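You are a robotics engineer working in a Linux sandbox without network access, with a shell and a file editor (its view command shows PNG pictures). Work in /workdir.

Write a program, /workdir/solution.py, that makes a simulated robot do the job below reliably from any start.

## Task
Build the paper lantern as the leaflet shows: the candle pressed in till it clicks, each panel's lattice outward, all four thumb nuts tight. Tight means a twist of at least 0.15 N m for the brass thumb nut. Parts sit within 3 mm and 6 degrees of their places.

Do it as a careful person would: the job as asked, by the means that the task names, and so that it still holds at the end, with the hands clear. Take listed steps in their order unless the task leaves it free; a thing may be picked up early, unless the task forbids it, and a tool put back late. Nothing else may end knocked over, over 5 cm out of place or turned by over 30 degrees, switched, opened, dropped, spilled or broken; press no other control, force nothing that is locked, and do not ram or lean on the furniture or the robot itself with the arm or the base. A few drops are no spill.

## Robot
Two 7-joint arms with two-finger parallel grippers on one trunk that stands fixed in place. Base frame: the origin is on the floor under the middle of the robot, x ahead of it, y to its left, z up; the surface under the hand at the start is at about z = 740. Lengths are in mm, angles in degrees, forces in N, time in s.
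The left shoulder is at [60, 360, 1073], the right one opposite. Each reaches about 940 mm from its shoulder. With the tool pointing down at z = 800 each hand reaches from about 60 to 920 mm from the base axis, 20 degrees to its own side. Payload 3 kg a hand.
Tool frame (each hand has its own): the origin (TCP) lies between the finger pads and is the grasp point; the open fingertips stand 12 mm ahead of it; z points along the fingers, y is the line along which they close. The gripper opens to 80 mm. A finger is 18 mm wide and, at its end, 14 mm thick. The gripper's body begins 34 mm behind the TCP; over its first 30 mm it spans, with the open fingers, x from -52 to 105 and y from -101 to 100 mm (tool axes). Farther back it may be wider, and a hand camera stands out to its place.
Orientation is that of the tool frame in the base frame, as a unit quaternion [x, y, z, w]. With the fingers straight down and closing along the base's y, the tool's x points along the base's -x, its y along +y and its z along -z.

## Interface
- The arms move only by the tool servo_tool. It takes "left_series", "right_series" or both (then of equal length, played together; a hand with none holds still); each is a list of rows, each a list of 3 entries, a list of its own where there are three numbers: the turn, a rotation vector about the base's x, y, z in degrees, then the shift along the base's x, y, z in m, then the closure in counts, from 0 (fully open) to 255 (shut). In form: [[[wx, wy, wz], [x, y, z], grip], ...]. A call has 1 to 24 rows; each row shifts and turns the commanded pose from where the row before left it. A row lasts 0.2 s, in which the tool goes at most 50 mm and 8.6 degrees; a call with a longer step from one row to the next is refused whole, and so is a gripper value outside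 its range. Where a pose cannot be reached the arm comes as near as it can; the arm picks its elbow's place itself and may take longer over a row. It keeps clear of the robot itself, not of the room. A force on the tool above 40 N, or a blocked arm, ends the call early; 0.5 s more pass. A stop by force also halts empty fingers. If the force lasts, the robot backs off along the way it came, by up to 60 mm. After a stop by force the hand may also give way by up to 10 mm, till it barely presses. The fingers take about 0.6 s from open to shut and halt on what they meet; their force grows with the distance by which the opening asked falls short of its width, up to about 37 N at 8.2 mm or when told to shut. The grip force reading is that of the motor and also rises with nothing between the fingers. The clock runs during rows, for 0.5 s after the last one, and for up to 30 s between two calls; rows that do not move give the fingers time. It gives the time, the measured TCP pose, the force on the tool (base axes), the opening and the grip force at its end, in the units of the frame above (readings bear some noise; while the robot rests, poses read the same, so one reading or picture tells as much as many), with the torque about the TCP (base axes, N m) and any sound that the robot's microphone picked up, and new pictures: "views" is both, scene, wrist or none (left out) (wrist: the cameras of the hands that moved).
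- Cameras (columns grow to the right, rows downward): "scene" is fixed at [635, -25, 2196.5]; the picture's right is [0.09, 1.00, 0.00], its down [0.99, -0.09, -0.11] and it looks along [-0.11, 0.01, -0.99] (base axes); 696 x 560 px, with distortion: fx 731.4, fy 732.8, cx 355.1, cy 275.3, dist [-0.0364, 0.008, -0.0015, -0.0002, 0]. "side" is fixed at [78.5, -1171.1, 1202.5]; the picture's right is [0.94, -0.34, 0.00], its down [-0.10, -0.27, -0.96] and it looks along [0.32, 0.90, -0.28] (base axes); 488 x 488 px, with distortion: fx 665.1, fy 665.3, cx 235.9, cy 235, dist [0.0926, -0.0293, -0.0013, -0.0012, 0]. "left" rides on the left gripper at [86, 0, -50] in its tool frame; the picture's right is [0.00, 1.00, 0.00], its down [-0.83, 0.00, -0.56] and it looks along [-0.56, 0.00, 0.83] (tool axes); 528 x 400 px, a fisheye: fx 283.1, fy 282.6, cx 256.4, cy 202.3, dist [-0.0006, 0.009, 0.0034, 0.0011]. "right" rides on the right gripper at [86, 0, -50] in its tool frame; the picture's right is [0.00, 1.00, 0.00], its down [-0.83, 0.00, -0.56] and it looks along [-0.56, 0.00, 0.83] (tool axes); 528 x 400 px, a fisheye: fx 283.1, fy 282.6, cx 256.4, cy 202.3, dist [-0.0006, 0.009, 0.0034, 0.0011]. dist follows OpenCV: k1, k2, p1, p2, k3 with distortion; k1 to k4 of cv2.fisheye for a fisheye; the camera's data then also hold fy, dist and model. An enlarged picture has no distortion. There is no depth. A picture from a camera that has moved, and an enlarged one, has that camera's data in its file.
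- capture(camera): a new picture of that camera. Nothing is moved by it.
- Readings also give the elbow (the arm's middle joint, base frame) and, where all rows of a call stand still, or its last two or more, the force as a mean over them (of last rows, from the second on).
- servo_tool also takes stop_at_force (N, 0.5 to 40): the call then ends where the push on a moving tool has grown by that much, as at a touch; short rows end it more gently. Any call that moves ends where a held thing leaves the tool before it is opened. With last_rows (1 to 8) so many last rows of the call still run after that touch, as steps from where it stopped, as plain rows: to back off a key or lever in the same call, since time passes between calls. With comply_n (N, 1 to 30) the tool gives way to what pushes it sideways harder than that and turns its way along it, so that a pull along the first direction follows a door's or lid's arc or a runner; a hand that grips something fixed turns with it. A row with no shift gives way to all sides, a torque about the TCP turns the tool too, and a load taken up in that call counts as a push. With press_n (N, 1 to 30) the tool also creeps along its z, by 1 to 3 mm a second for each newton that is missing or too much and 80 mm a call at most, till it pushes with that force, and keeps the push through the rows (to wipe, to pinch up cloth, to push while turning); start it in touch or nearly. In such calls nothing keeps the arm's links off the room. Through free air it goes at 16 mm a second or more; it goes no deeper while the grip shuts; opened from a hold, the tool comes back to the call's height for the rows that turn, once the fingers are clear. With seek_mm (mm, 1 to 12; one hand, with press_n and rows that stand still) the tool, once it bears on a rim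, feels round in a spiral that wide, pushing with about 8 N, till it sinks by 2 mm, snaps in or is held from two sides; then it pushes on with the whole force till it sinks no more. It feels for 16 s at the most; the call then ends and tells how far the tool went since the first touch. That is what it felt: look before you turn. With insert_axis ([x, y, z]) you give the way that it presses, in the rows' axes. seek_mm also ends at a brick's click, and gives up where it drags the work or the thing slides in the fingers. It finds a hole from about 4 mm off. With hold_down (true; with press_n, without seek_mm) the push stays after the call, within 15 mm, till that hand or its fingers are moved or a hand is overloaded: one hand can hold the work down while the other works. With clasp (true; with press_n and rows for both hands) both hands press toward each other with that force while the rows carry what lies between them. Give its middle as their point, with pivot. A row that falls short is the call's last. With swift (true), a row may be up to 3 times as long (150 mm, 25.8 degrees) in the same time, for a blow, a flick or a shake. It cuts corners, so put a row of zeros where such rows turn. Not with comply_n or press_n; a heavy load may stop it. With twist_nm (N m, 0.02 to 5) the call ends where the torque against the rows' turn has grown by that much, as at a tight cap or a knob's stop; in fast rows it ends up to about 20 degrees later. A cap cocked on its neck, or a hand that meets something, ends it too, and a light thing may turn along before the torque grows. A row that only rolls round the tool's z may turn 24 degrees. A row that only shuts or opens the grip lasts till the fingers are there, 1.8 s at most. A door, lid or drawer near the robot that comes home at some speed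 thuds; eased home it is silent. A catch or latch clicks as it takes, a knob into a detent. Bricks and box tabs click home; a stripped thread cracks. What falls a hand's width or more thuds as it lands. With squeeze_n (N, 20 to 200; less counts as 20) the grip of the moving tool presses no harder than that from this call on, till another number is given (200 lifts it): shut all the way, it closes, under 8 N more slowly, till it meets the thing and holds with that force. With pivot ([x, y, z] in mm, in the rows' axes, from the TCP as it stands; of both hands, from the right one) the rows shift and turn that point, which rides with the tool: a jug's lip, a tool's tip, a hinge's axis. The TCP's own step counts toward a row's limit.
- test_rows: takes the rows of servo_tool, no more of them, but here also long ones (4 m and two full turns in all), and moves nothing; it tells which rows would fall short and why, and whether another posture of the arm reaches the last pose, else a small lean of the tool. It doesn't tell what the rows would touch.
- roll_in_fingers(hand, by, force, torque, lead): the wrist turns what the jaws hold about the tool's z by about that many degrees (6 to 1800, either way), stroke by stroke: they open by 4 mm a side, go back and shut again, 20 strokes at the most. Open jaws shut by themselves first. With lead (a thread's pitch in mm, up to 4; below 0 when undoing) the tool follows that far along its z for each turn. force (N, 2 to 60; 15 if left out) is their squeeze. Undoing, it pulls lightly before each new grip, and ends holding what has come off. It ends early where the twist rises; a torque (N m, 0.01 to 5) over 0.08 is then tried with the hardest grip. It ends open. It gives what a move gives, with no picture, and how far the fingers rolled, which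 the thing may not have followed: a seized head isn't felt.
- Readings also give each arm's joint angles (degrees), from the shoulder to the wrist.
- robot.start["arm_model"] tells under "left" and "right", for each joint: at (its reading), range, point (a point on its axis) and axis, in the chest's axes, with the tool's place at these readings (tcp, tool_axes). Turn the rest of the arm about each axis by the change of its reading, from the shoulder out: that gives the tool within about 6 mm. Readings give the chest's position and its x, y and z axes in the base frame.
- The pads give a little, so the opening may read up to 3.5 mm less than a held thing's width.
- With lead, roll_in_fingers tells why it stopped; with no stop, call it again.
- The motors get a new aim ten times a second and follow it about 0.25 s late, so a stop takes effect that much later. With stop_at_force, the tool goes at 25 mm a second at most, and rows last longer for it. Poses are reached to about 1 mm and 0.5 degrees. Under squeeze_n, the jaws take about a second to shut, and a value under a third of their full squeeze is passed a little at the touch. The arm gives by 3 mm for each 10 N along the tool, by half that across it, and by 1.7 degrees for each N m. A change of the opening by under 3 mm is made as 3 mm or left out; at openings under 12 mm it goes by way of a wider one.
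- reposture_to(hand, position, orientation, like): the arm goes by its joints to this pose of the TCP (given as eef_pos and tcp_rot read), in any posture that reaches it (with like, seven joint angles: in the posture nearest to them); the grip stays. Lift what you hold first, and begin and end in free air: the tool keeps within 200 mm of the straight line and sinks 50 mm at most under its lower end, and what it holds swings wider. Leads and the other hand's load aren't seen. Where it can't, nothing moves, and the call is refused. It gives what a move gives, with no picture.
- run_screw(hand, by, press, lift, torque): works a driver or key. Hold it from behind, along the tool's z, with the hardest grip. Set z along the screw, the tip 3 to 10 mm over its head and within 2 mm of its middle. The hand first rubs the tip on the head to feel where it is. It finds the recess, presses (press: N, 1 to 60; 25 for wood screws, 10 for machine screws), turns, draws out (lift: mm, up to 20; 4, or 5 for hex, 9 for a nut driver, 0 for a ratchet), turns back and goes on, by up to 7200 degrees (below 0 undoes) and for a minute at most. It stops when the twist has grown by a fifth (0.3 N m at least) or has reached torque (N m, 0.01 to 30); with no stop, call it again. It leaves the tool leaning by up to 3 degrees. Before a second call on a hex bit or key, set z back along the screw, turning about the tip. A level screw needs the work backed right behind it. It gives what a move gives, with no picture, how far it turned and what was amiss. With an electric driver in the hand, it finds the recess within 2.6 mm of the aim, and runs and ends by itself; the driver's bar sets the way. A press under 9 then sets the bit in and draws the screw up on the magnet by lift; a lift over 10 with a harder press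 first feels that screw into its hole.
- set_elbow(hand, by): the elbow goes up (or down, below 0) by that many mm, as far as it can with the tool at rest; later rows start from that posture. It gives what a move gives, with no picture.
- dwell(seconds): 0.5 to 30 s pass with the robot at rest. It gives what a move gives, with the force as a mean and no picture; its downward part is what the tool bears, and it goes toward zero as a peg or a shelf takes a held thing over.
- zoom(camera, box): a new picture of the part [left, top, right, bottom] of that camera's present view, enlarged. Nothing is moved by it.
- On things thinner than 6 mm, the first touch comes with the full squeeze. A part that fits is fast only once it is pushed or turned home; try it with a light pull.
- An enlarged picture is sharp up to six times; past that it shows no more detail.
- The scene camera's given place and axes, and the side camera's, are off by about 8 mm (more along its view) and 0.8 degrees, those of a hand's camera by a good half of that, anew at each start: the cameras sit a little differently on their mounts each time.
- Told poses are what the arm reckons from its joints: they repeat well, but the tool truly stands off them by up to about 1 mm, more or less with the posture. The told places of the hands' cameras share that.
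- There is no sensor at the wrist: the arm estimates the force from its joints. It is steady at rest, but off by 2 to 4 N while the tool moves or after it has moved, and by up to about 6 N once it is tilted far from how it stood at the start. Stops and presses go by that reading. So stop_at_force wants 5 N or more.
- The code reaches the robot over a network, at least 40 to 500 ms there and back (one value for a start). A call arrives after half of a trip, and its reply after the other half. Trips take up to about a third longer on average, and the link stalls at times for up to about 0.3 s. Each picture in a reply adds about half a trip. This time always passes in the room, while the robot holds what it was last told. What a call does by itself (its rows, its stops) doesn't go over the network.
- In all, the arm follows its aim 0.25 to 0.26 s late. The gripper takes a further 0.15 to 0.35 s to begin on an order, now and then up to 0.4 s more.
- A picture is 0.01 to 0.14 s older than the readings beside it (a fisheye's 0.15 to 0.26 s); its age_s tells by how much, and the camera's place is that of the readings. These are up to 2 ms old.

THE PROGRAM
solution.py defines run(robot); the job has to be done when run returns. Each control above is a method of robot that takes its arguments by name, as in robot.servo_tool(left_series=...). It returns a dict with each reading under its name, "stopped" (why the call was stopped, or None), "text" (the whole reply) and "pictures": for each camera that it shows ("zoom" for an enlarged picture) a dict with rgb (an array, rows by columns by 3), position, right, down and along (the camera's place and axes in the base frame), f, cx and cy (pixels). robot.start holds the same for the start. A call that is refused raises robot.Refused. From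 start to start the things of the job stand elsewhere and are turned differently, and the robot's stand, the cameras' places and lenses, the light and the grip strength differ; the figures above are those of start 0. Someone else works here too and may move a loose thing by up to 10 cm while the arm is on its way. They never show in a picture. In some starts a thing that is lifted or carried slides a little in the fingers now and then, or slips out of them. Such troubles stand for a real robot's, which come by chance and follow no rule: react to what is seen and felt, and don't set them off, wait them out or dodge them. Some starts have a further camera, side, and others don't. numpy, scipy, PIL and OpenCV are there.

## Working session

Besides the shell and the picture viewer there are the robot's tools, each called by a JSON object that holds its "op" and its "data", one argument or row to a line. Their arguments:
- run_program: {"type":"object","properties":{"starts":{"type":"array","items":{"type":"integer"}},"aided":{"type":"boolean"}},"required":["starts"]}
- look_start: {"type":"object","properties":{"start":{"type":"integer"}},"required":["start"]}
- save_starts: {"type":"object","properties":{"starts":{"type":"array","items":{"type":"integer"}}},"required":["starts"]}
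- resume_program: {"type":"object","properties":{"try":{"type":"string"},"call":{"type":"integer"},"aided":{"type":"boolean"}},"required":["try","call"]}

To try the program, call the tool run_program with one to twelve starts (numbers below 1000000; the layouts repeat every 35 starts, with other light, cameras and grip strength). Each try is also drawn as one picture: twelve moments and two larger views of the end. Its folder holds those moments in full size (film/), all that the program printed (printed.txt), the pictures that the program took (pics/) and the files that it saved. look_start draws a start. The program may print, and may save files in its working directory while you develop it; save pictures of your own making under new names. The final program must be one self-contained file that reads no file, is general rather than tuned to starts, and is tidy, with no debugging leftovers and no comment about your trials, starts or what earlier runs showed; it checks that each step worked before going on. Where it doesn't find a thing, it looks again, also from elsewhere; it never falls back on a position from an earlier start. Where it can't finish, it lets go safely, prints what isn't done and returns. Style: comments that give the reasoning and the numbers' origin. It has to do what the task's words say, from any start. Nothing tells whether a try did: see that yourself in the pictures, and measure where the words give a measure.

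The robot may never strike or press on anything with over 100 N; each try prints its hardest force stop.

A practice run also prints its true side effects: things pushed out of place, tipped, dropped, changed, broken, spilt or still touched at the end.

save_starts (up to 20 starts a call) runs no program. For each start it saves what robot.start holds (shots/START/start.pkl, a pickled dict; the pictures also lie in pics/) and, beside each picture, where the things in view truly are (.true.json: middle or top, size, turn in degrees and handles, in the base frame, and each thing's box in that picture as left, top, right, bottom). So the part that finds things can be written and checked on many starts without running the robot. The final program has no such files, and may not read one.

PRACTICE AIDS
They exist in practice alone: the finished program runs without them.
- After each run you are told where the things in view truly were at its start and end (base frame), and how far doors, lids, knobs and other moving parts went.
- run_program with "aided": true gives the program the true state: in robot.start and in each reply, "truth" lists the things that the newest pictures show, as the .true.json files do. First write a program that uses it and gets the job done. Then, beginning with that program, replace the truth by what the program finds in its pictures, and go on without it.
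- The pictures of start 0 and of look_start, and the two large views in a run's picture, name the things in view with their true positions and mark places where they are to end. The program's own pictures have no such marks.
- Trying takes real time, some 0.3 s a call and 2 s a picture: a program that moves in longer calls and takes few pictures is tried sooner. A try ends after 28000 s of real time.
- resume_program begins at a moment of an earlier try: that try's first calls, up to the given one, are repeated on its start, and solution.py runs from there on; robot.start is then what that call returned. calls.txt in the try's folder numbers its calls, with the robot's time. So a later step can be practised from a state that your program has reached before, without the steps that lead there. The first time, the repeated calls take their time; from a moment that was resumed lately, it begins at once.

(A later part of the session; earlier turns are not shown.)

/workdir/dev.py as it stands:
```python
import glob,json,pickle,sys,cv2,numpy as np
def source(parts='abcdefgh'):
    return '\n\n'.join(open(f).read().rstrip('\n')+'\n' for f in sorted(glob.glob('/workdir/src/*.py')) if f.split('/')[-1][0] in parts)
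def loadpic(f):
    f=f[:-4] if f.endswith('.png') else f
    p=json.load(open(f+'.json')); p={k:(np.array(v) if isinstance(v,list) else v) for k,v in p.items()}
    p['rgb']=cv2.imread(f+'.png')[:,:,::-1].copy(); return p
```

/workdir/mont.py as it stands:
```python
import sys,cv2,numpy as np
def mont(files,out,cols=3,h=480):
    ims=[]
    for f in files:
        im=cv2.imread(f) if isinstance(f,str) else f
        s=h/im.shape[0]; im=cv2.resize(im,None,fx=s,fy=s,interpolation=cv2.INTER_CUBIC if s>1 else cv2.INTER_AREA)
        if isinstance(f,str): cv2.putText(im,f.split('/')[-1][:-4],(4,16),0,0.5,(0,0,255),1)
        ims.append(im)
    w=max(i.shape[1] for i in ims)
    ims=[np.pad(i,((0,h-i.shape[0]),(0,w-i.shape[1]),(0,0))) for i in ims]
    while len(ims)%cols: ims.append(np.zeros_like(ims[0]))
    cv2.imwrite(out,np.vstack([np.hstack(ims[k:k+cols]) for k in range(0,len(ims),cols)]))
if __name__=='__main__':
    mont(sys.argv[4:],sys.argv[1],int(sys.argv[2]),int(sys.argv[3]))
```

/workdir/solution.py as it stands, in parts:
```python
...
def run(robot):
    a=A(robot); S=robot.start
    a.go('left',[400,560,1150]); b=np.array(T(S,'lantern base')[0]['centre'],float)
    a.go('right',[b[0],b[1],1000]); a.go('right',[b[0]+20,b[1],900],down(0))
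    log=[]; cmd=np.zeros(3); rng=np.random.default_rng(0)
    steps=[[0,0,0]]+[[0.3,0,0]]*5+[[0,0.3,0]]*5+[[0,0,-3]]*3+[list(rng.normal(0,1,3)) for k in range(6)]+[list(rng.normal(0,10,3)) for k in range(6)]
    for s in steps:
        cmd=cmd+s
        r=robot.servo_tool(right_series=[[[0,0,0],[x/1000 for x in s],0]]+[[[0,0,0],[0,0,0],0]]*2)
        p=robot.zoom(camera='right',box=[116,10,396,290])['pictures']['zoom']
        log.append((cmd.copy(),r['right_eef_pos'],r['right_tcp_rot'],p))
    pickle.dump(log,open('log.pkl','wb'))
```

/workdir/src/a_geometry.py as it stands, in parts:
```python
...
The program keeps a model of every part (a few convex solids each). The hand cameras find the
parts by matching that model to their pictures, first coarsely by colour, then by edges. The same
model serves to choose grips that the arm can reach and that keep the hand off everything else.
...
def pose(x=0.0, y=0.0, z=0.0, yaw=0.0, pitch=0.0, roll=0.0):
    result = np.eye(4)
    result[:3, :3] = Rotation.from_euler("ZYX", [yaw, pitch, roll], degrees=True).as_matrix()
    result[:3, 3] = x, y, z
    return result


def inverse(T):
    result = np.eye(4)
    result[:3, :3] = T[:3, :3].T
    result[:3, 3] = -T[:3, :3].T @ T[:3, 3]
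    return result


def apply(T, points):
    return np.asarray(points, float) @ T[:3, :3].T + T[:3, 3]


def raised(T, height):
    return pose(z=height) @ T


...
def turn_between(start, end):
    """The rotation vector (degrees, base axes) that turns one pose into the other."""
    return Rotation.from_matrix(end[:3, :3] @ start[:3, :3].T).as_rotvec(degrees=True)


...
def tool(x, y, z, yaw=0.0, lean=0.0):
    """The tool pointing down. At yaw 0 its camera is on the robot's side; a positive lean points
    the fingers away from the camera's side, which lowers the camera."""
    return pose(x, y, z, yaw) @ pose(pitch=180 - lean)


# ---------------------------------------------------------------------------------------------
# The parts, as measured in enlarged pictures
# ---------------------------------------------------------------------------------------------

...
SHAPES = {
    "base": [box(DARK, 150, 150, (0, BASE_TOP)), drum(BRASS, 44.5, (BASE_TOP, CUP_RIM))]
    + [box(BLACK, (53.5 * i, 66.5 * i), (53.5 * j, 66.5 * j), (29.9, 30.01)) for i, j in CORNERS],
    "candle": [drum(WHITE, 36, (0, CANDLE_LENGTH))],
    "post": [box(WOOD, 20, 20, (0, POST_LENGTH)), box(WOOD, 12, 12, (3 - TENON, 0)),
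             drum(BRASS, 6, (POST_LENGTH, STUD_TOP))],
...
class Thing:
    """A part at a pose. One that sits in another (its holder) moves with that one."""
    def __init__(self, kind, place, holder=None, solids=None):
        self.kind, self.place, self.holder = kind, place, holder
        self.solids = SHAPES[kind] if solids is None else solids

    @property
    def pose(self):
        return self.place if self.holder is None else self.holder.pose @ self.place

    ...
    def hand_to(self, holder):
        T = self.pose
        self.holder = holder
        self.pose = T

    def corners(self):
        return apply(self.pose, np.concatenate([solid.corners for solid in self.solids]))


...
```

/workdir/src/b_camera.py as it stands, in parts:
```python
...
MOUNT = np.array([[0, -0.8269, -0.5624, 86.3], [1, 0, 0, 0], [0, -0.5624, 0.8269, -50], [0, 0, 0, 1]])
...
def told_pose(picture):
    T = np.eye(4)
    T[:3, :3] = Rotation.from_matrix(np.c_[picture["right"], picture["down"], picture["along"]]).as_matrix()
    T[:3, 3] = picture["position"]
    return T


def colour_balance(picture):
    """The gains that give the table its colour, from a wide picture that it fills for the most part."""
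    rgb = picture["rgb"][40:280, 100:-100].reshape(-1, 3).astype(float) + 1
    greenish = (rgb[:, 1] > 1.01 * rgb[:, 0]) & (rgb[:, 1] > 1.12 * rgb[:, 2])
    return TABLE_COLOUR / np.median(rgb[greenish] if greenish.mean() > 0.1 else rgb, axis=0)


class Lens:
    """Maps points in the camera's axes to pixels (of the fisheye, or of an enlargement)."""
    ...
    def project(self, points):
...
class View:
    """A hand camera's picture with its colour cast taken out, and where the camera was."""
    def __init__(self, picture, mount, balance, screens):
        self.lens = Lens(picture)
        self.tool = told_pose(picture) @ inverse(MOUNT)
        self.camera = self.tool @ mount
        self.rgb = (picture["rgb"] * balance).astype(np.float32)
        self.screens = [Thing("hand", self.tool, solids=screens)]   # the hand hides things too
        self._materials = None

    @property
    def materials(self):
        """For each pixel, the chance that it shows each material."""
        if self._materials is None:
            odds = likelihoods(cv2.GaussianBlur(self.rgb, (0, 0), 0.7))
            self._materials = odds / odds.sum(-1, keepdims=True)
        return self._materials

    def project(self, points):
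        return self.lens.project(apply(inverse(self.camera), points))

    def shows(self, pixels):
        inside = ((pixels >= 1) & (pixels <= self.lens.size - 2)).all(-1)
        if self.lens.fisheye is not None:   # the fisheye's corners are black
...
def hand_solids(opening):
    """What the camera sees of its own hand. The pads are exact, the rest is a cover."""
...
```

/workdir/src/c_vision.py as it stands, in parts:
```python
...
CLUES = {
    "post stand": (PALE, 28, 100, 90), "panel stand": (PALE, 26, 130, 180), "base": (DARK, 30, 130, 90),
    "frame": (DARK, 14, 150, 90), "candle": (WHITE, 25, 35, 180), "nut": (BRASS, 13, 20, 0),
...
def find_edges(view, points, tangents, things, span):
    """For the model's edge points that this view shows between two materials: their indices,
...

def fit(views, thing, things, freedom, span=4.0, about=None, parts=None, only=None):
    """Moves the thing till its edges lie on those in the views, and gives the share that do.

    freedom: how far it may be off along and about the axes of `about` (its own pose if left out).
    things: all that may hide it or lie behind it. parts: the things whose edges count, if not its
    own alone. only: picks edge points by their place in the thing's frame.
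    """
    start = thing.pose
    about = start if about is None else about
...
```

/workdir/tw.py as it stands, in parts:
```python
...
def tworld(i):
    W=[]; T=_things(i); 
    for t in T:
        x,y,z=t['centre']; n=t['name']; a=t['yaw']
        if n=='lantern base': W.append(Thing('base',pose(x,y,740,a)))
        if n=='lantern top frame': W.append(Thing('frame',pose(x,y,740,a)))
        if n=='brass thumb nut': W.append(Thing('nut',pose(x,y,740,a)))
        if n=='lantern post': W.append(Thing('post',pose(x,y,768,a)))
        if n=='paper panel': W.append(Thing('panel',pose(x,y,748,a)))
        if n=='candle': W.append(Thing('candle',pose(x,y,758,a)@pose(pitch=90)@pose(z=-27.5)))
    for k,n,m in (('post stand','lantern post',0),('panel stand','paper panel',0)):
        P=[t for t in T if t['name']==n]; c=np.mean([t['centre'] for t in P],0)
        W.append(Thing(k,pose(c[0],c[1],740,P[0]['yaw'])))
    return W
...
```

View /workdir/view/a.png

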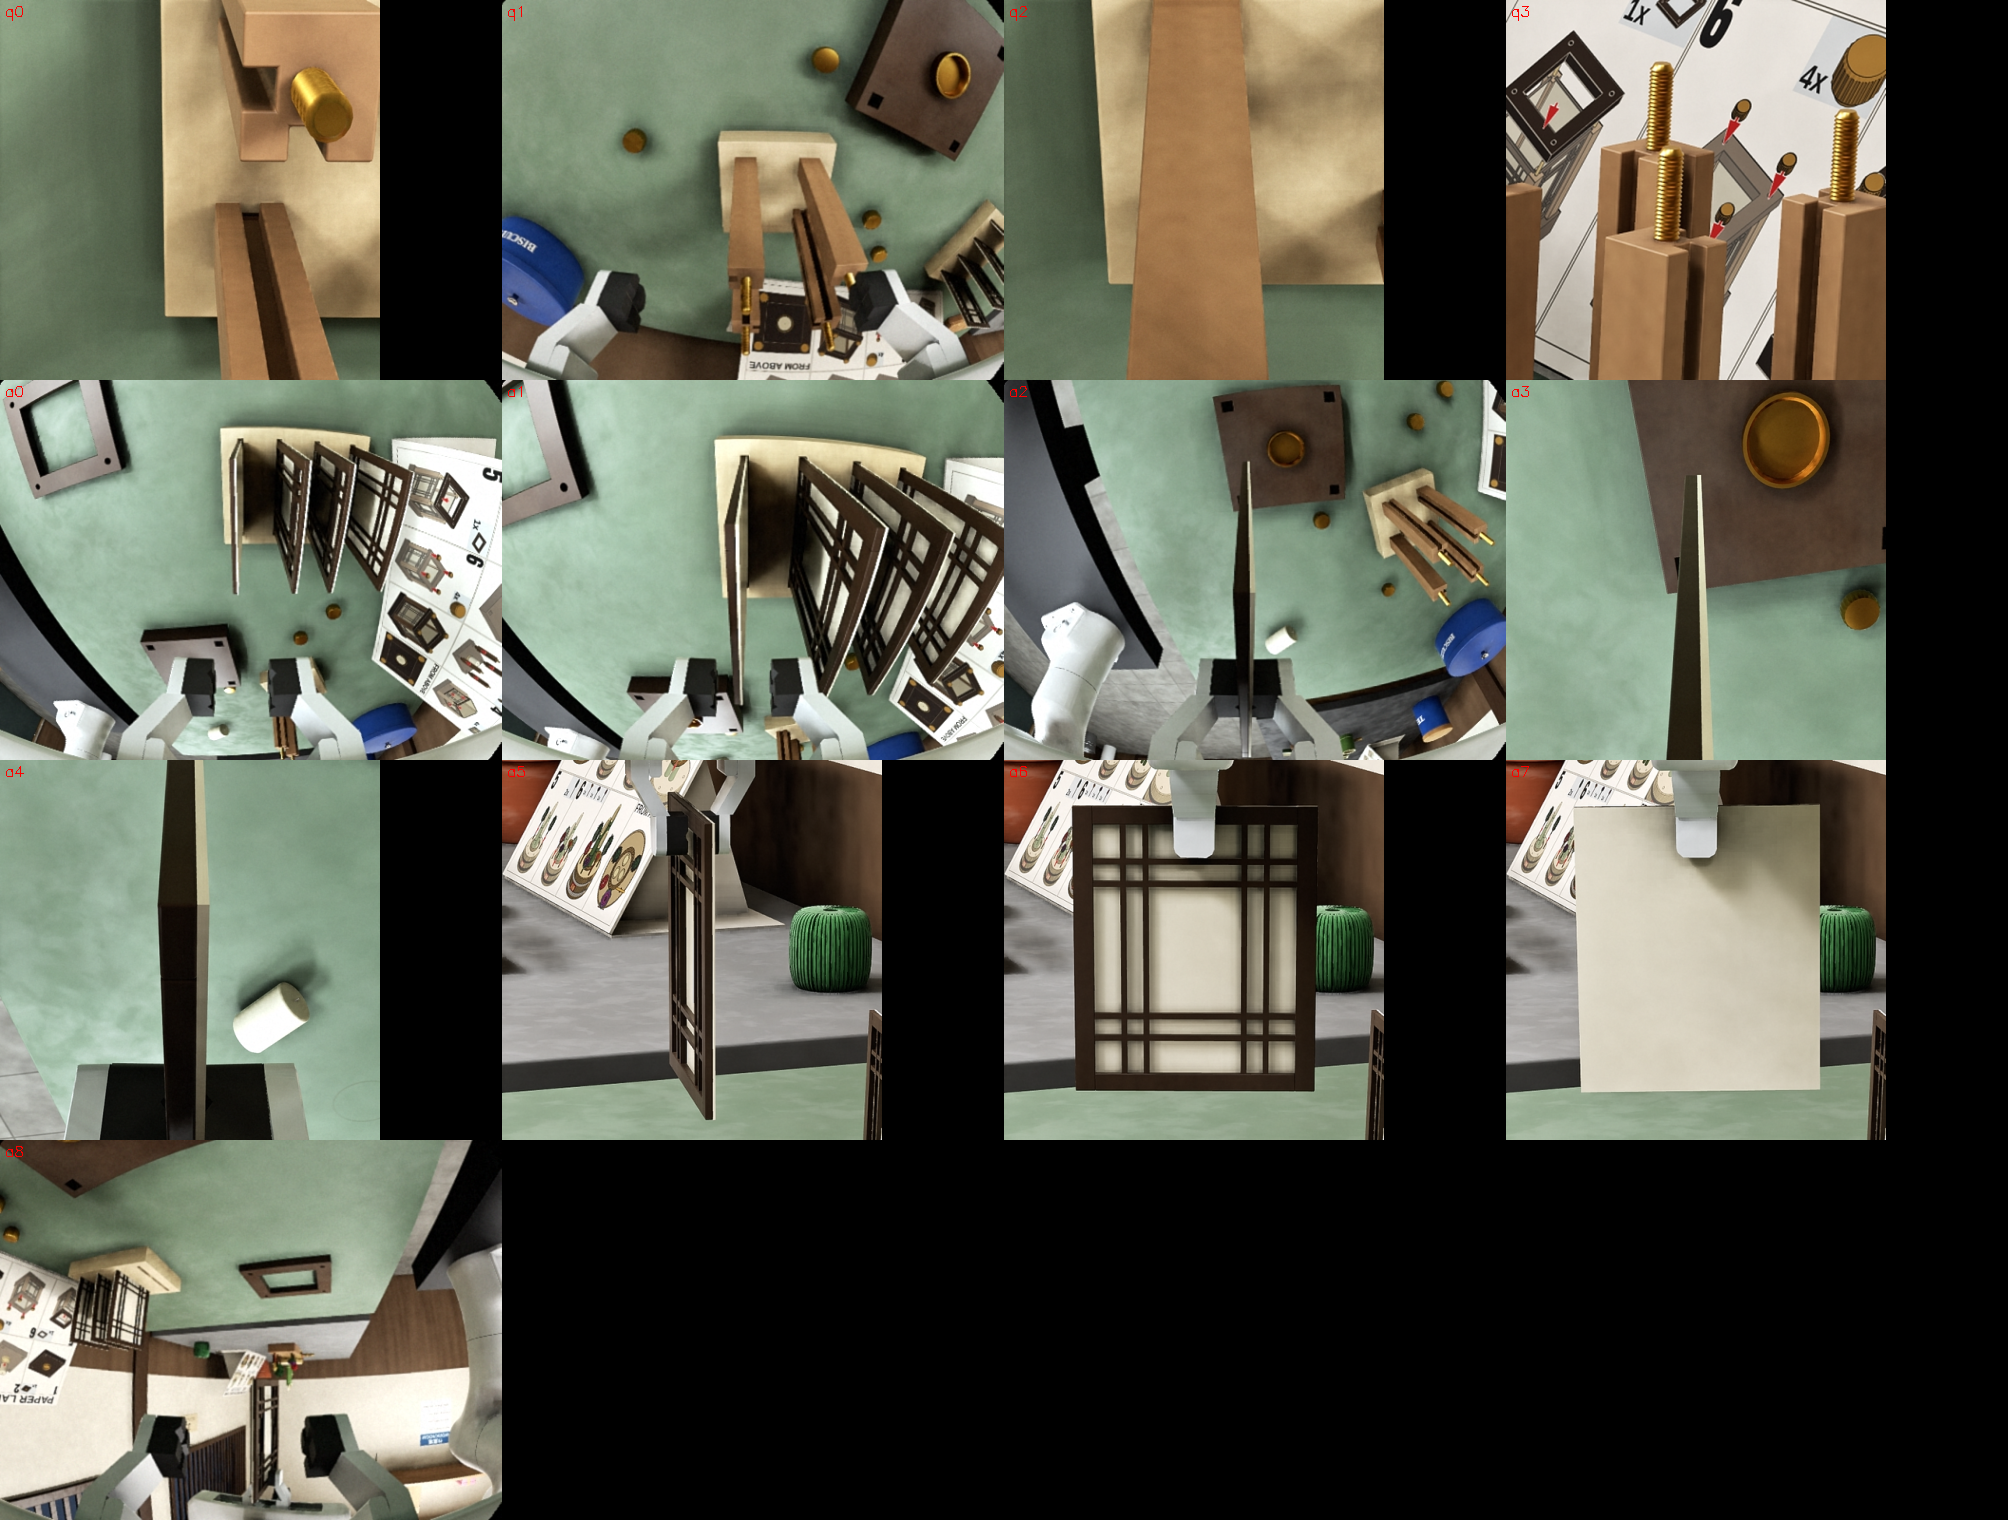

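```bash
cd /workdir && python3 - <<'E'
import re
s=open('src/c_vision.py').read()
i=s.index('def fit(')
s=s[:i]+'''def fit(views, unknowns, things, span, parts=None):
    """Moves things till their edges lie on those in the views; gives each part's share that do.

    unknowns: for each thing to move, how far it may be off along and about the axes of its own
    frame, or of a pose given as a third entry. things: all that may hide them or lie behind them.
    parts: the things whose edges count, if not the unknowns.
    """
    parts = parts or [unknown[0] for unknown in unknowns]
    things = list({id(thing): thing for thing in [*parts, *things]}.values())
    owner = np.concatenate([np.full(len(part.edge_points), k) for k, part in enumerate(parts)])
    movers = [(thing, thing.place, inverse(thing.pose) @ about[0] if about else np.eye(4))
              for thing, _, *about in unknowns]
    freedom = np.concatenate([unknown[1] for unknown in unknowns]).astype(float)
    basis = np.diag(freedom)[freedom > 0]
    change = np.zeros(len(basis))

    def move(amounts):
        for (thing, start, about), (x, y, z, roll, pitch, yaw) in zip(movers, (amounts @ basis).reshape(-1, 6)):
            thing.place = start @ about @ pose(x, y, z, yaw, pitch, roll) @ inverse(about)
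        return np.concatenate([apply(part.pose, part.edge_points) for part in parts])

    def misses(amounts):
        points = move(amounts)
        return np.concatenate([((view.project(points[index]) - target) * normal).sum(1) / scale
                               for view, (index, normal, scale, target, _) in seen])

    for span in np.geomspace(span, 0.5, max(2, int(np.log2(span) + 3))):
        points = move(change)
        tangents = np.concatenate([part.edge_tangents @ part.pose[:3, :3].T for part in parts])
        seen = [(view, find_edges(view, points, tangents, things, span)) for view in views]
        seen = [(view, edges) for view, edges in seen if edges is not None]
        if not seen:
            return np.zeros(len(parts))
        index, scale, weight = (np.concatenate([edges[k] for _, edges in seen]) for k in (0, 2, 4))
        noise = np.hypot(0.1, 0.4 / scale)
        for _ in range(4):
            miss = misses(change)
            slope = np.stack([(misses(change + 0.01 * e) - miss) / 0.01 for e in np.eye(len(basis))], 1)
            trust = weight / noise ** 2 / (1 + (miss / np.hypot(1.5 * noise, span / 4)) ** 2) ** 2
            # Neighbouring samples err alike, so a part's count as no more than 40 for each view.
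            trust *= np.minimum(1, 40 * len(seen) / np.bincount(owner[index])[owner[index]])
            change -= np.linalg.solve(slope.T @ (trust[:, None] * slope) + np.eye(len(basis)),
                                      slope.T @ (trust * miss) + change)
    agree = (weight > 0) & (np.abs(misses(change)) < 0.3 + 2.5 * noise)
    return np.bincount(owner[index], agree, len(parts)) / np.maximum(np.bincount(owner[index], None, len(parts)), 8)
'''
open('src/c_vision.py','w').write(s)
s=open('src/a_geometry.py').read()
s=s.replace('''        self.solids = SHAPES[kind] if solids is None else solids
''','''        self.solids = SHAPES[kind] if solids is None else solids
        self.edge_points = np.concatenate([np.empty((0, 3))] + [solid.edge_points for solid in self.solids])
        self.edge_tangents = np.concatenate([np.empty((0, 3))] + [solid.edge_tangents for solid in self.solids])
''')
open('src/a_geometry.py','w').write(s)
s=open('src/b_camera.py').read()
s=s.replace('''        self.camera = self.tool @ mount
''','''        self.mount = mount
''').replace('''    @property
    def materials(self):''','''    @property
    def camera(self):
        return self.tool @ self.mount.pose

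    @property
    def materials(self):''')
open('src/b_camera.py','w').write(s)
E
cat > src/d_arm.py <<'E'
# ---------------------------------------------------------------------------------------------
# An arm
# ---------------------------------------------------------------------------------------------


def between(start, end, share):
    result = np.eye(4)
    result[:3, :3] = Rotation.from_rotvec(turn_between(start, end) * share, degrees=True).as_matrix() @ start[:3, :3]
    result[:3, 3] = start[:3, 3] + (end[:3, 3] - start[:3, 3]) * share
    return result


def line(start, end, step=40.0):
    """The poses on the straight way, one for each row (a row may go 50 mm and 8.6 degrees)."""
    count = int(max(np.linalg.norm(end[:3, 3] - start[:3, 3]) / step, np.linalg.norm(turn_between(start, end)) / 8)) + 1
    return [between(start, end, (k + 1) / count) for k in range(count)]


class Arm:
    def __init__(self, robot, name):
        self.robot, self.name = robot, name
        self.side = 1 if name == "left" else -1
        self.shoulder = np.array([60.0, 360.0 * self.side, 1073.0])
        self.hand = Thing("hand", np.eye(4), solids=[])      # holds what the fingers hold
        self.mount = Thing("camera", MOUNT, solids=[])
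        self.balance = None
        self.closure = 0
        self.read(robot.start)
        # Rows count from the pose last commanded, and the joints stick by up to 0.5 mm short of
        # that, so the commanded pose is kept apart from the measured one.
        self.aim = self.hand.pose

    def read(self, reply):
        measured = pose(*reply[self.name + "_eef_pos"])
        measured[:3, :3] = Rotation.from_quat(reply[self.name + "_tcp_rot"]).as_matrix()
        self.hand.pose = measured
        self.opening = reply[self.name + "_opening"]
        self.force = np.array(reply[self.name + "_ft_force"])
        self.torque = np.array(reply[self.name + "_ft_torque"])
        self.reply = reply

    def rows(self, path, start):
        return {self.name + "_series": [
            [turn_between(a, b).tolist(), ((b[:3, 3] - a[:3, 3]) / 1000).tolist(), self.closure]
            for a, b in zip([start, *path], path)]}

    def follow(self, path, **options):
        """Goes through these poses; gives why it was stopped, or None."""
        for first in range(0, len(path), 24):
            part = path[first:first + 24]
            self.read(self.robot.servo_tool(**self.rows(part, self.aim), **options))
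            if self.reply["stopped"]:
                self.aim = self.hand.pose
                return self.reply["stopped"]
            self.aim = part[-1]
        return None

    def move(self, target, step=40.0, **options):
        return self.follow(line(self.aim, target, step), **options)

    def rest(self, rows=2):
        self.follow([self.aim] * rows)

    def open_to(self, width, **options):
        self.closure = int(round(255 * (1 - width / 80)))
        self.follow([self.aim], **options)

    def wrist_turn(self, T):
        """About what the last joint reads at this pose: the tool's yaw against the arm's heading."""
        heading = np.degrees(np.arctan2(*(T[:2, 3] - self.shoulder[:2])[::-1]))
        return (self.side * (tool_yaw(T) - heading) + 225) % 360 - 225

    def stretch(self, T):
        """From the shoulder to the wrist, which lies 207 mm behind the TCP and 88 mm to the side."""
        behind = T[:3, 3] - 207 * T[:3, 2] - self.shoulder
        along = behind @ T[:3, 2]
        return np.hypot(along, np.linalg.norm(behind - along * T[:3, 2]) - 88)

    def reaches(self, T):
        """The arm spans 719 mm and its last joint turns from -209 to 119; some of each is spared."""
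        return 230 < self.stretch(T) < 708 and -198 < self.wrist_turn(T) < 108

    def would_follow(self, path):
        """The robot's own word on a way, of which it is told every few poses."""
        path = path[::-1][::len(path) // 24 + 1][::-1]
        return not any("fall short" in key for key in self.robot.test_rows(**self.rows(path, self.aim)))

    def view(self, picture):
        if self.balance is None:
            self.balance = colour_balance(picture)
        view = View(picture, self.mount, self.balance, hand_solids(self.opening))
        self.hand.pose = view.tool   # the camera's data tell it with more digits
        return view

    def look(self):
        return self.view(self.robot.capture(camera=self.name)["pictures"][self.name])

    def zoom(self, points, margin=8):
        """An enlarged picture of these points, or the wide one if they fill most of it."""
        lens = Lens(self.robot.start["pictures"][self.name])
        pixels = lens.project(apply(inverse(self.hand.pose @ self.mount.pose), points))
        pixels = np.clip(pixels, 0, lens.size)
        half = np.maximum(np.ptp(pixels, axis=0) / 2 + margin, 36)
        if (half > 0.42 * lens.size).any():
            return self.look()
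        middle = np.clip((pixels.min(0) + pixels.max(0)) / 2, half, lens.size - half)
        part = [int(v) for v in (*(middle - half), *(middle + half))]
        return self.view(self.robot.zoom(camera=self.name, box=part)["pictures"]["zoom"])
E
python3 - <<'E'
s=open('/workdir/src/a_geometry.py').read()
s=s.replace('''    return pose(x, y, z, yaw) @ pose(pitch=180 - lean)
''','''    return pose(x, y, z, yaw) @ pose(pitch=180 - lean)


def tool_yaw(T):
    return np.degrees(np.arctan2(-T[0, 1], T[1, 1]))
''')
open('/workdir/src/a_geometry.py','w').write(s)
E
cat > exp.py <<'E'
# usage: python3 exp.py file  -> solution.py = src + truth helpers + experiment
import sys
from dev import source
open('solution.py','w').write(source(sys.argv[2] if len(sys.argv)>2 else 'abcd')+open('explib.py').read()+open(sys.argv[1]).read())
E
cat > explib.py <<'E'

import pickle
np.set_printoptions(precision=2,suppress=True,linewidth=200)
def TR(r,n): return [t for t in r['truth'] if t['name']==n]
def rep(a,tag):
    r=a.reply
    print(tag,r['time_s'],a.hand.pose[:3,3],'aim',a.aim[:3,3],'F',a.force,'T',a.torque,'o',a.opening,(r['stopped'] or '')[:70],{k:v for k,v in r.items() if 'sound' in k or 'heard' in k})
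def pp(T): return f"{T[:3,3]} ypr {Rotation.from_matrix(T[:3,:3]).as_euler('ZYX',degrees=True)}"
def side(robot,P,half,name,cam='side'):
    if cam not in robot.start['pictures']: return
    c=robot.start['pictures'][cam]
    d=np.array(P)-c['position']; H,W=c['rgb'].shape[:2]
    z=d@c['along']; u=c['cx']+c['f']*(d@c['right'])/z; v=c['cy']+c['f']*(d@c['down'])/z; r=c['f']*half/z
    p=robot.zoom(camera=cam,box=[int(np.clip(x,0,m)) for x,m in zip((u-r,v-r,u+r,v+r),(W,H,W,H))])['pictures']['zoom']
    cv2.imwrite(name+'.png',p['rgb'][:,:,::-1])
def draw(view,things,name=None,scale=1):
    im=np.clip(view.rgb,0,255).astype(np.uint8)[:,:,::-1].copy()
    if scale!=1: im=cv2.resize(im,None,fx=scale,fy=scale,interpolation=cv2.INTER_CUBIC)
    for t in things:
        if not len(t.edge_points): continue
        T=t.pose; P=apply(T,t.edge_points); G=t.edge_tangents@T[:3,:3].T
        e=find_edges(view,P,G,things,0.8)
        if e is None: continue
        uv=(view.project(P[e[0]])+.5)*scale-.5
        for (u,v),w in zip(uv,e[4]): cv2.circle(im,(int(round(u)),int(round(v))),0 if scale*view.lens.focal[0]<500 else 1,(255,255,0) if w>0 else (255,0,255),-1)
    if name: cv2.imwrite(name+'.png',im)
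    return im
def tworld(T):
    W=[]
    for t in T:
        x,y,z=t['centre']; n=t['name']; a=t['yaw']
        if n=='lantern base': W.append(Thing('base',pose(x,y,740,a)))
        if n=='lantern top frame': W.append(Thing('frame',pose(x,y,740,a)))
        if n=='brass thumb nut': W.append(Thing('nut',pose(x,y,740,a)))
        if n=='lantern post': W.append(Thing('post',pose(x,y,768,a)))
        if n=='paper panel': W.append(Thing('panel',pose(x,y,748,a)))
        if n=='candle': W.append(Thing('candle',pose(x,y,758,a)@pose(pitch=90)@pose(z=-27.5)))
    for k,n in (('post stand','lantern post'),('panel stand','paper panel')):
        P=[t for t in T if t['name']==n]; c=np.mean([t['centre'] for t in P],0)
        W.append(Thing(k,pose(c[0],c[1],740,P[0]['yaw'])))
    return W
def K(W,k): return [t for t in W if t.kind==k]
def swing(a,T,z=None):
    """travel with unwrapped yaw"""
    s=a.aim; z=z or max(s[2,3],T[2,3])
    s1=raised(s,z-s[2,3]); e1=raised(T,z-T[2,3])
    az=lambda P: np.degrees(np.arctan2(*(P[:2,3]-a.shoulder[:2])[::-1]))
    dy=a.side*(a.wrist_turn(e1)-a.wrist_turn(s1))+az(e1)-az(s1)
    n=int(abs(dy)/90)+1; path=line(s,s1); last=s1
    loc=lambda P: pose(*P[:3,3])@pose(yaw=-tool_yaw(P))@pose(*-P[:3,3])@P
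    for k in range(1,n+1):
        M=between(loc(s1),loc(e1),k/n); M=pose(*M[:3,3])@pose(yaw=tool_yaw(s1)+dy*k/n)@pose(*-M[:3,3])@M
        path+=line(last,M); last=M
    path+=line(last,T)
    r=a.follow(path+[T,T])
    if r: rep(a,'STOP')
E
cat > e1.py <<'E'
def run(robot):
    W=tworld(robot.start['truth']); base=K(W,'base')[0]
    L,R=Arm(robot,'left'),Arm(robot,'right')
    pics={}
    L.move(tool(400,560,1120))
    for a in (R,L):
        x,y=base.pose[:2,3]; az=np.degrees(np.arctan2(y-a.shoulder[1],x-60)); views=[]
        for k,(dq,z,d) in enumerate([(0,1150,0),(0,970,0),(90,970,0),(-90,970,0),(-180,970,0),(-180,1150,0)]):
            swing(a,tool(x,y,z,az+a.side*dq))
            if k==0: views.append(a.look())
            views.append(a.zoom(base.corners()))
        b=Thing('base',base.pose)
        print(fit(views,[(b,[5,5,0,0,0,3]),(a.mount,[4,4,4,.5,.5,.5])],W[1:] if W[0] is base else [w for w in W if w is not base],12,parts=[b]),pp(b.pose),pp(inverse(MOUNT)@a.mount.pose))
        pickle.dump(views,open(a.name+'.pkl','wb')) if 0 else None
        for k,v in enumerate(views): draw(v,[b],f'{a.name}{k}')
        print(robot.test_rows(**a.rows([tool(1000,0,1000,tool_yaw(a.aim))],a.aim)))
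        print(robot.test_rows(**a.rows([a.aim],a.aim)))
        swing(a,tool(400,560*a.side,1120))
E
python3 exp.py e1.py && python3 -c "import solution"
```

```text
(no output)
```

{"op": "run_program", "data": {
  "starts": [0],
  "aided": true
}}

```text
start 0: the program ran to its end; ended at 76 s after 37 calls; force stops 0; side effects: none; picture: runs/011_start0/film.png
truly, at the start (base frame, mm): lantern base middle [503.0, -68.0, 760.0], turned 88.0 degrees; lantern post middle [644.0, -164.0, 835.0], turned 16.0 degrees; paper panel middle [642.0, 225.0, 812.0], turned -100.0 degrees; lantern post middle [660.0, -221.0, 835.0], turned -74.0 degrees; paper panel middle [686.0, 217.0, 812.0], turned -100.0 degrees; lantern post middle [718.0, -205.0, 835.0], turned 106.0 degrees; paper panel middle [721.0, 211.0, 812.0], turned -100.0 degrees; lantern post middle [701.0, -147.0, 835.0], turned -164.0 degrees; paper panel middle [764.0, 204.0, 812.0], turned -100.0 degrees; lantern top frame middle [440.0, 354.0, 747.0], turned -92.0 degrees; candle middle [461.0, -413.0, 758.0], turned -143.0 degrees; brass thumb nut middle [752.0, 6.0, 748.0], turned -92.0 degrees; brass thumb nut middle [545.0, -182.0, 748.0], turned -176.0 degrees; brass thumb nut middle [671.0, -336.0, 748.0], turned -168.0 degrees; brass thumb nut middle [697.0, -45.0, 748.0], turned 90.0 degrees; panel stand middle [703.0, 214.0, 753.0], turned -100.0 degrees
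truly, at the end (base frame, mm): lantern base middle [503.0, -68.0, 760.0], turned 88.0 degrees; lantern post middle [644.0, -164.0, 835.0], turned 16.0 degrees; paper panel middle [642.0, 225.0, 812.0], turned -100.0 degrees; lantern post middle [660.0, -221.0, 835.0], turned -74.0 degrees; paper panel middle [686.0, 217.0, 812.0], turned -100.0 degrees; lantern post middle [718.0, -205.0, 835.0], turned 106.0 degrees; paper panel middle [721.0, 211.0, 812.0], turned -100.0 degrees; lantern post middle [701.0, -147.0, 835.0], turned -164.0 degrees; paper panel middle [764.0, 204.0, 812.0], turned -100.0 degrees; lantern top frame middle [440.0, 354.0, 747.0], turned -92.0 degrees; candle middle [461.0, -413.0, 758.0], turned -143.0 degrees; brass thumb nut middle [752.0, 6.0, 748.0], turned -92.0 degrees; brass thumb nut middle [545.0, -182.0, 748.0], turned -176.0 degrees; brass thumb nut middle [671.0, -336.0, 748.0], turned -168.0 degrees; brass thumb nut middle [697.0, -45.0, 748.0], turned 90.0 degrees
, 24.0, 17.0], 'yaw': -168.0, 'tilt': 0, 'foot_top_z': [740.0, 757.0]}, {'name': 'brass thumb nut', 'centre': [697.0, -45.0, 748.0], 'size': [24.0, 24.0, 17.0], 'yaw': 90.0, 'tilt': 0, 'foot_top_z': [740.0, 757.0]}], 'pictures': {}}
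{'stopped': None, 'text': 'every row is in reach', 'every row is in reach': '', 'truth': [{'name': 'lantern base', 'centre': [503.0, -68.0, 760.0], 'size': [150.0, 150.0, 41.0], 'yaw': 88.0, 'tilt': 0, 'foot_top_z': [740.0, 781.0]}, {'name': 'lantern post', 'centre': [644.0, -164.0, 835.0], 'size': [20.0, 20.0, 170.0], 'yaw': 16.0, 'tilt': 0, 'foot_top_z': [750.0, 920.0]}, {'name': 'paper panel', 'centre': [642.0, 225.0, 812.0], 'size': [109.0, 4.0, 129.0], 'yaw': -100.0, 'tilt': 2, 'foot_top_z': [748.0, 877.0]}, {'name': 'lantern post', 'centre': [660.0, -221.0, 835.0], 'size': [20.0, 20.0, 170.0], 'yaw': -74.0, 'tilt': 0, 'foot_top_z': [750.0, 920.0]}, {'name': 'paper panel', 'centre': [686.0, 217.0, 812.0], 'size': [109.0, 4.0, 129.0], 'yaw': -100.0, 'tilt': 2, 'foot_top_z': [748.0, 877.0]}, {'name': 'lantern post', 'centre': [718.0, -205.0, 835.0], 'size': [20.0, 20.0, 170.0], 'yaw': 106.0, 'tilt': 0, 'foot_top_z': [750.0, 920.0]}, {'name': 'paper panel', 'centre': [721.0, 211.0, 812.0], 'size': [109.0, 4.0, 129.0], 'yaw': -100.0, 'tilt': 2, 'foot_top_z': [748.0, 877.0]}, {'name': 'lantern post', 'centre': [701.0, -147.0, 835.0], 'size': [20.0, 20.0, 170.0], 'yaw': -164.0, 'tilt': 0, 'foot_top_z': [750.0, 920.0]}, {'name': 'paper panel', 'centre': [764.0, 204.0, 812.0], 'size': [109.0, 4.0, 129.0], 'yaw': -100.0, 'tilt': 2, 'foot_top_z': [748.0, 877.0]}, {'name': 'lantern top frame', 'centre': [440.0, 354.0, 747.0], 'size': [150.0, 150.0, 14.0], 'yaw': -92.0, 'tilt': 0, 'foot_top_z': [740.0, 754.0]}, {'name': 'candle', 'centre': [461.0, -413.0, 758.0], 'size': [36.0, 36.0, 55.0], 'yaw': -143.0, 'tilt': 90, 'foot_top_z': [740.0, 776.0]}, {'name': 'brass thumb nut', 'centre': [752.0, 6.0, 748.0], 'size': [24.0, 24.0, 17.0], 'yaw': -92.0, 'tilt': 0, 'foot_top_z': [740.0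, 757.0]}, {'name': 'brass thumb nut', 'centre': [545.0, -182.0, 748.0], 'size': [24.0, 24.0, 17.0], 'yaw': -176.0, 'tilt': 0, 'foot_top_z': [740.0, 757.0]}, {'name': 'brass thumb nut', 'centre': [671.0, -336.0, 748.0], 'size': [24.0, 24.0, 17.0], 'yaw': -168.0, 'tilt': 0, 'foot_top_z': [740.0, 757.0]}, {'name': 'brass thumb nut', 'centre': [697.0, -45.0, 748.0], 'size': [24.0, 24.0, 17.0], 'yaw': 90.0, 'tilt': 0, 'foot_top_z': [740.0, 757.0]}], 'pictures': {}}
```

```bash
cd /workdir && sed "s/, 'truth'.*//" runs/011_start0/printed.txt | cut -c1-700; python3 mont.py view/a.png 4 400 runs/011_start0/right[0-6].png runs/011_start0/left2.png
```

```text
[0.93] [502.82 -67.73 740.  ] ypr [87.7  0.   0. ] [-0.39  1.67  6.46] ypr [0.15 0.04 0.1 ]
{'stopped': None, 'text': 'right hand would fall short: row 1 (row 1: the arm is stretched; short by 248.0 mm and 0.0 degrees; no clear posture reaches the last pose from here)', 'right hand would fall short': 'row 1 (row 1: the arm is stretched; short by 248.0 mm and 0.0 degrees; no clear posture reaches the last pose from here)'
{'stopped': None, 'text': 'every row is in reach', 'every row is in reach': ''
[0.98] [502.64 -67.23 740.  ] ypr [87.99  0.    0.  ] [ 0.43 -1.02  0.14] ypr [ 0.13  0.18 -0.2 ]
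{'stopped': None, 'text': 'left hand would fall short: row 1 (row 1: the arm is stretched; short by 290.0 mm and 0.0 degrees; no clear posture reaches the last pose from here)', 'left hand would fall short': 'row 1 (row 1: the arm is stretched; short by 290.0 mm and 0.0 degrees; no clear posture reaches the last pose from here)'
{'stopped': None, 'text': 'every row is in reach', 'every row is in reach': ''
```

View /workdir/view/a.png

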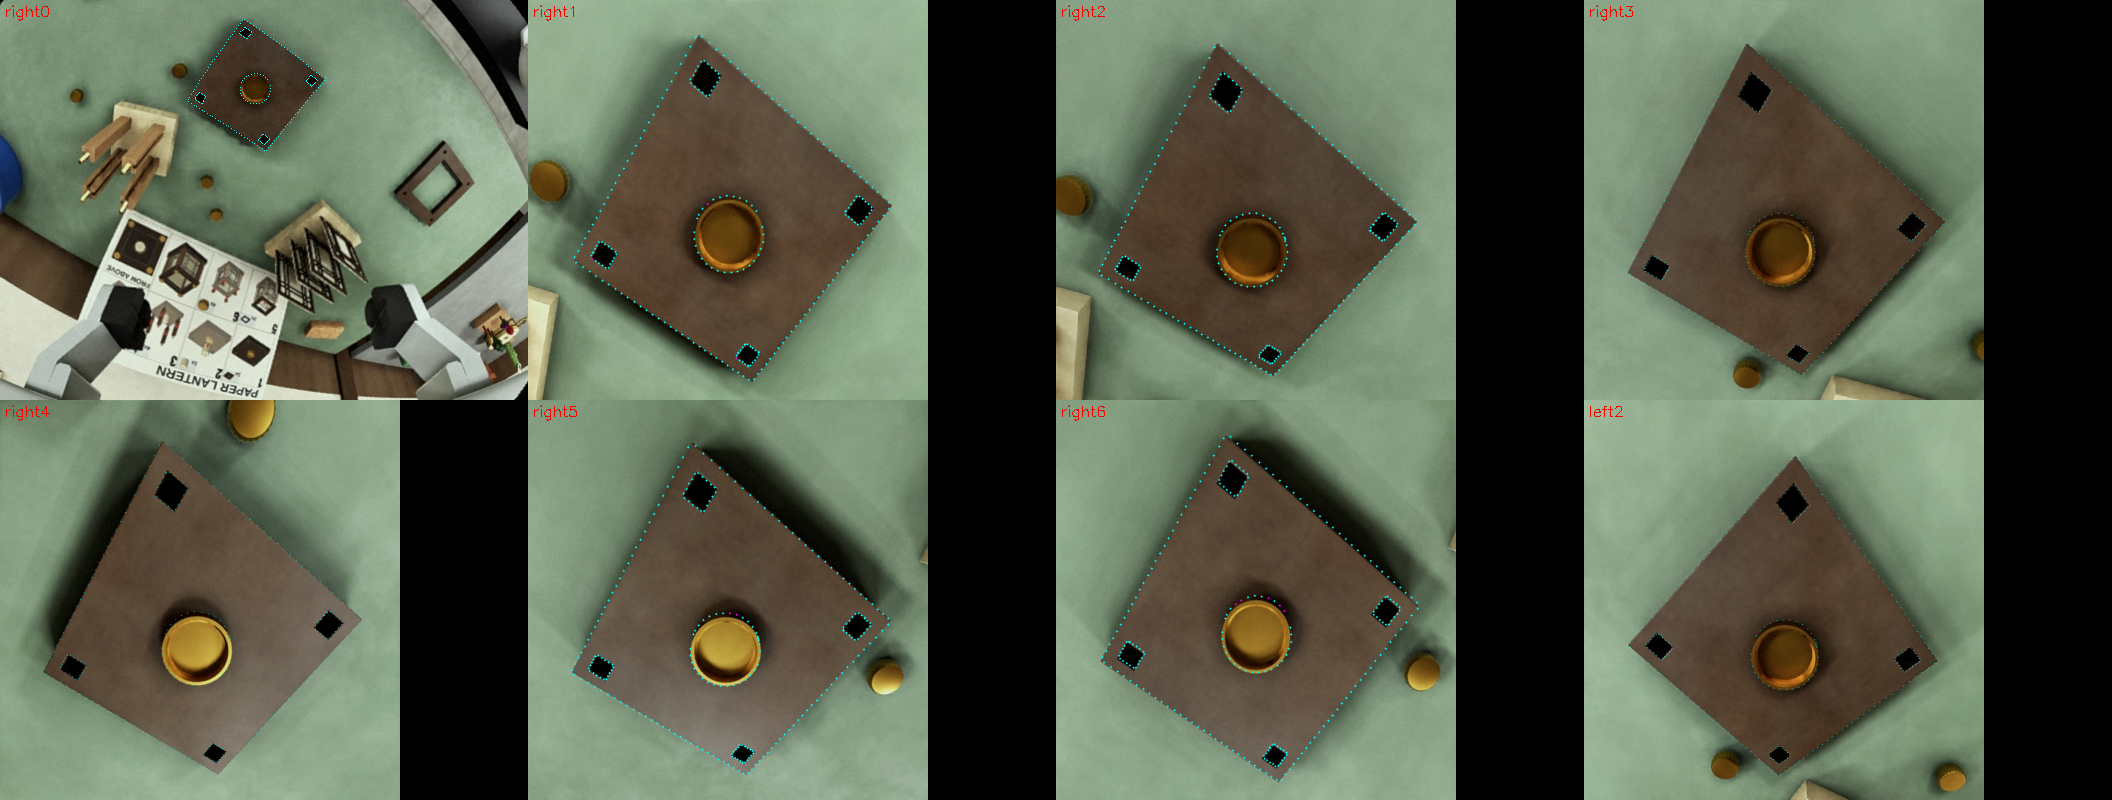

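```bash
cd /workdir && cat >> explib.py <<'E'
def setup(robot):
    L,R=Arm(robot,'left'),Arm(robot,'right')
    R.mount.place=MOUNT@pose(-0.39,1.67,6.46,0.15,0.04,0.1); L.mount.place=MOUNT@pose(0.43,-1.02,0.14,0.13,0.18,-0.2)
    s=pickle.load(open('/workdir/shots/0/start.pkl','rb')) if 0 else None
    return L,R
def guarded(a,T,f=10):
    r=a.move(T,step=5,stop_at_force=f); a.rest(); rep(a,'guard '+str(r)[:40]); return r
E
cat > e2.py <<'E'
def run(robot):
    W=tworld(robot.start['truth']); base=K(W,'base')[0]; base.pose=pose(502.8,-67.7,740,87.7)
    L,R=setup(robot); a=R
    L.move(tool(400,560,1120))
    c=K(W,'candle')[0]
    swing(a,tool(461,-413,950,0)); a.look()
    v=a.zoom(c.corners(),14)
    mid=pose(*c.corners().mean(0))
    print(fit([v],[(c,[5,5,0,0,0,5],mid)],W,8),pp(c.pose)); draw(v,[c],'c0')
    w=c.pose[:3,2]; p=apply(c.pose,[0,0,30]); yaw=np.degrees(np.arctan2(w[1],w[0]))
    G=tool(p[0],p[1],759,yaw,-45); print(G[:3,2],w,a.wrist_turn(G))
    a.open_to(60); swing(a,raised(G,40),950); guarded(a,G); a.look()
    a.open_to(0,squeeze_n=25); rep(a,'shut'); c.hand_to(a.hand)
    a.move(raised(G,60)); a.rest(); draw(a.zoom(c.corners()),[c],'c1')
    goal=base.pose@pose(0,0,32)
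    best=None
    for k in range(4):
        T=goal@pose(yaw=90*k)@inverse(c.place)
        if best is None or T[0,2]>best[0,2]: best=T
    T=best; print(pp(T),T[:3,2])
    swing(a,raised(T,30),980); v=a.look(); draw(v,[c,base],'c2',2); side(robot,base.pose[:3,3]+[0,0,60],70,'c3')
    guarded(a,raised(T,-3),8); side(robot,base.pose[:3,3]+[0,0,60],70,'c4')
    a.open_to(50); a.move(raised(a.aim,80)); c.hand_to(None)
    a.open_to(10)
    x,y=base.pose[:2,3]
    swing(a,tool(x,y,850,0)); side(robot,base.pose[:3,3]+[0,0,60],70,'c5')
    for f in (8,12,12,12):
        guarded(a,tool(x,y,815,0),f); print(a.reply['text'][:0])
    side(robot,base.pose[:3,3]+[0,0,60],70,'c6')
    a.move(tool(x,y,900,0)); a.rest(); side(robot,base.pose[:3,3]+[0,0,60],70,'c7'); draw(a.zoom(base.corners()),[base],'c8')
E
python3 - <<'E'
s=open('/workdir/explib.py').read()
s=s.replace("r=a.move(T,step=5,stop_at_force=f); a.rest(); rep(a,'guard '+str(r)[:40]); return r","r=a.move(T,step=5,stop_at_force=f); rep(a,'guard'); return r")
open('/workdir/explib.py','w').write(s)
E
python3 exp.py e2.py && python3 -c "import solution"
```

```text
(no output)
```

{"op": "run_program", "data": {
  "starts": [0],
  "aided": true
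}}

```text
start 0: the program ran to its end; ended at 54 s after 33 calls; force stops 0; side effects: none; picture: runs/012_start0/film.png
truly, at the start (base frame, mm): lantern base middle [503.0, -68.0, 760.0], turned 88.0 degrees; lantern post middle [644.0, -164.0, 835.0], turned 16.0 degrees; paper panel middle [642.0, 225.0, 812.0], turned -100.0 degrees; lantern post middle [660.0, -221.0, 835.0], turned -74.0 degrees; paper panel middle [686.0, 217.0, 812.0], turned -100.0 degrees; lantern post middle [718.0, -205.0, 835.0], turned 106.0 degrees; paper panel middle [721.0, 211.0, 812.0], turned -100.0 degrees; lantern post middle [701.0, -147.0, 835.0], turned -164.0 degrees; paper panel middle [764.0, 204.0, 812.0], turned -100.0 degrees; lantern top frame middle [440.0, 354.0, 747.0], turned -92.0 degrees; candle middle [461.0, -413.0, 758.0], turned -143.0 degrees; brass thumb nut middle [752.0, 6.0, 748.0], turned -92.0 degrees; brass thumb nut middle [545.0, -182.0, 748.0], turned -176.0 degrees; brass thumb nut middle [671.0, -336.0, 748.0], turned -168.0 degrees; brass thumb nut middle [697.0, -45.0, 748.0], turned 90.0 degrees; panel stand middle [703.0, 214.0, 753.0], turned -100.0 degrees
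truly, at the end (base frame, mm): lantern base middle [503.0, -68.0, 760.0], turned 88.0 degrees; lantern post middle [644.0, -164.0, 835.0], turned 16.0 degrees; paper panel middle [642.0, 225.0, 812.0], turned -100.0 degrees; lantern post middle [660.0, -221.0, 835.0], turned -74.0 degrees; paper panel middle [686.0, 217.0, 812.0], turned -100.0 degrees; lantern post middle [718.0, -205.0, 835.0], turned 106.0 degrees; paper panel middle [721.0, 211.0, 812.0], turned -100.0 degrees; lantern post middle [701.0, -147.0, 835.0], turned -164.0 degrees; paper panel middle [764.0, 204.0, 812.0], turned -100.0 degrees; lantern top frame middle [440.0, 354.0, 747.0], turned -92.0 degrees; candle middle [508.0, -71.0, 803.0], turned -177.0 degrees; brass thumb nut middle [752.0, 6.0, 748.0], turned -92.0 degrees; brass thumb nut middle [545.0, -182.0, 748.0], turned -176.0 degrees; brass thumb nut middle [671.0, -336.0, 748.0], turned -168.0 degrees; brass thumb nut middle [697.0, -45.0, 748.0], turned 90.0 degrees; post stand middle [681.0, -184.0, 754.0], turned -74.0 degrees
[0.52] [ 480.66 -395.94  758.  ] ypr [-142.14   90.      0.  ]
[ 0.56  0.43 -0.71] [-0.79 -0.61  0.  ] 134.33937469677625
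guard 17.6 [ 457.3 -414.9  759.4] aim [ 456.98 -414.35  759.  ] F [-2.1  1.5  0.6] T [-0.13  0.07 -0.21] o 60.0  {}
shut 20.2 [ 457.2 -415.   759.5] aim [ 456.98 -414.35  759.  ] F [-2.1  1.3  0.5] T [-0.12  0.06 -0.18] o 35.8  {}
[501.33 -66.99 802.22] ypr [ 178.     45.09 -179.95] [ 0.71 -0.03 -0.71]
guard 35.7 [501.  -67.5 812.5] aim [501.  -67.5 812.5] F [-2.6  2.3  0.9] T [-0.22 -0.09 -0.27] o 35.8 stopped in row 6 (right hand): the force on the tool changed by as muc {}
guard 46.8 [503.3 -67.1 845.8] aim [503.3 -67.1 845.8] F [-1.1  0.4  1.1] T [-0.08 -0.02  0.12] o 9.4 stopped in row 3 (right hand): the force on the tool changed by as muc {}

guard 48.2 [503.7 -66.3 844.8] aim [503.7 -66.3 844.8] F [-0.9  0.3  1.5] T [-0.06 -0.16  0.04] o 9.4 stopped in row 3 (right hand): the force on the tool changed by as muc {}

guard 49.5 [503.8 -66.2 844.8] aim [503.8 -66.2 844.8] F [-0.2  0.1  2.2] T [-0.01 -0.05  0.23] o 9.4 stopped in row 3 (right hand): the force on the tool changed by as muc {}

guard 50.8 [503.5 -66.7 844.8] aim [503.5 -66.7 844.8] F [-0.8  0.8  2.7] T [-0.17 -0.14  0.12] o 9.4 stopped in row 3 (right hand): the force on the tool changed by as muc {}
```

```bash
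cd /workdir && python3 mont.py view/a.png 5 380 runs/012_start0/c[0-8].png
```

```text
(no output)
```

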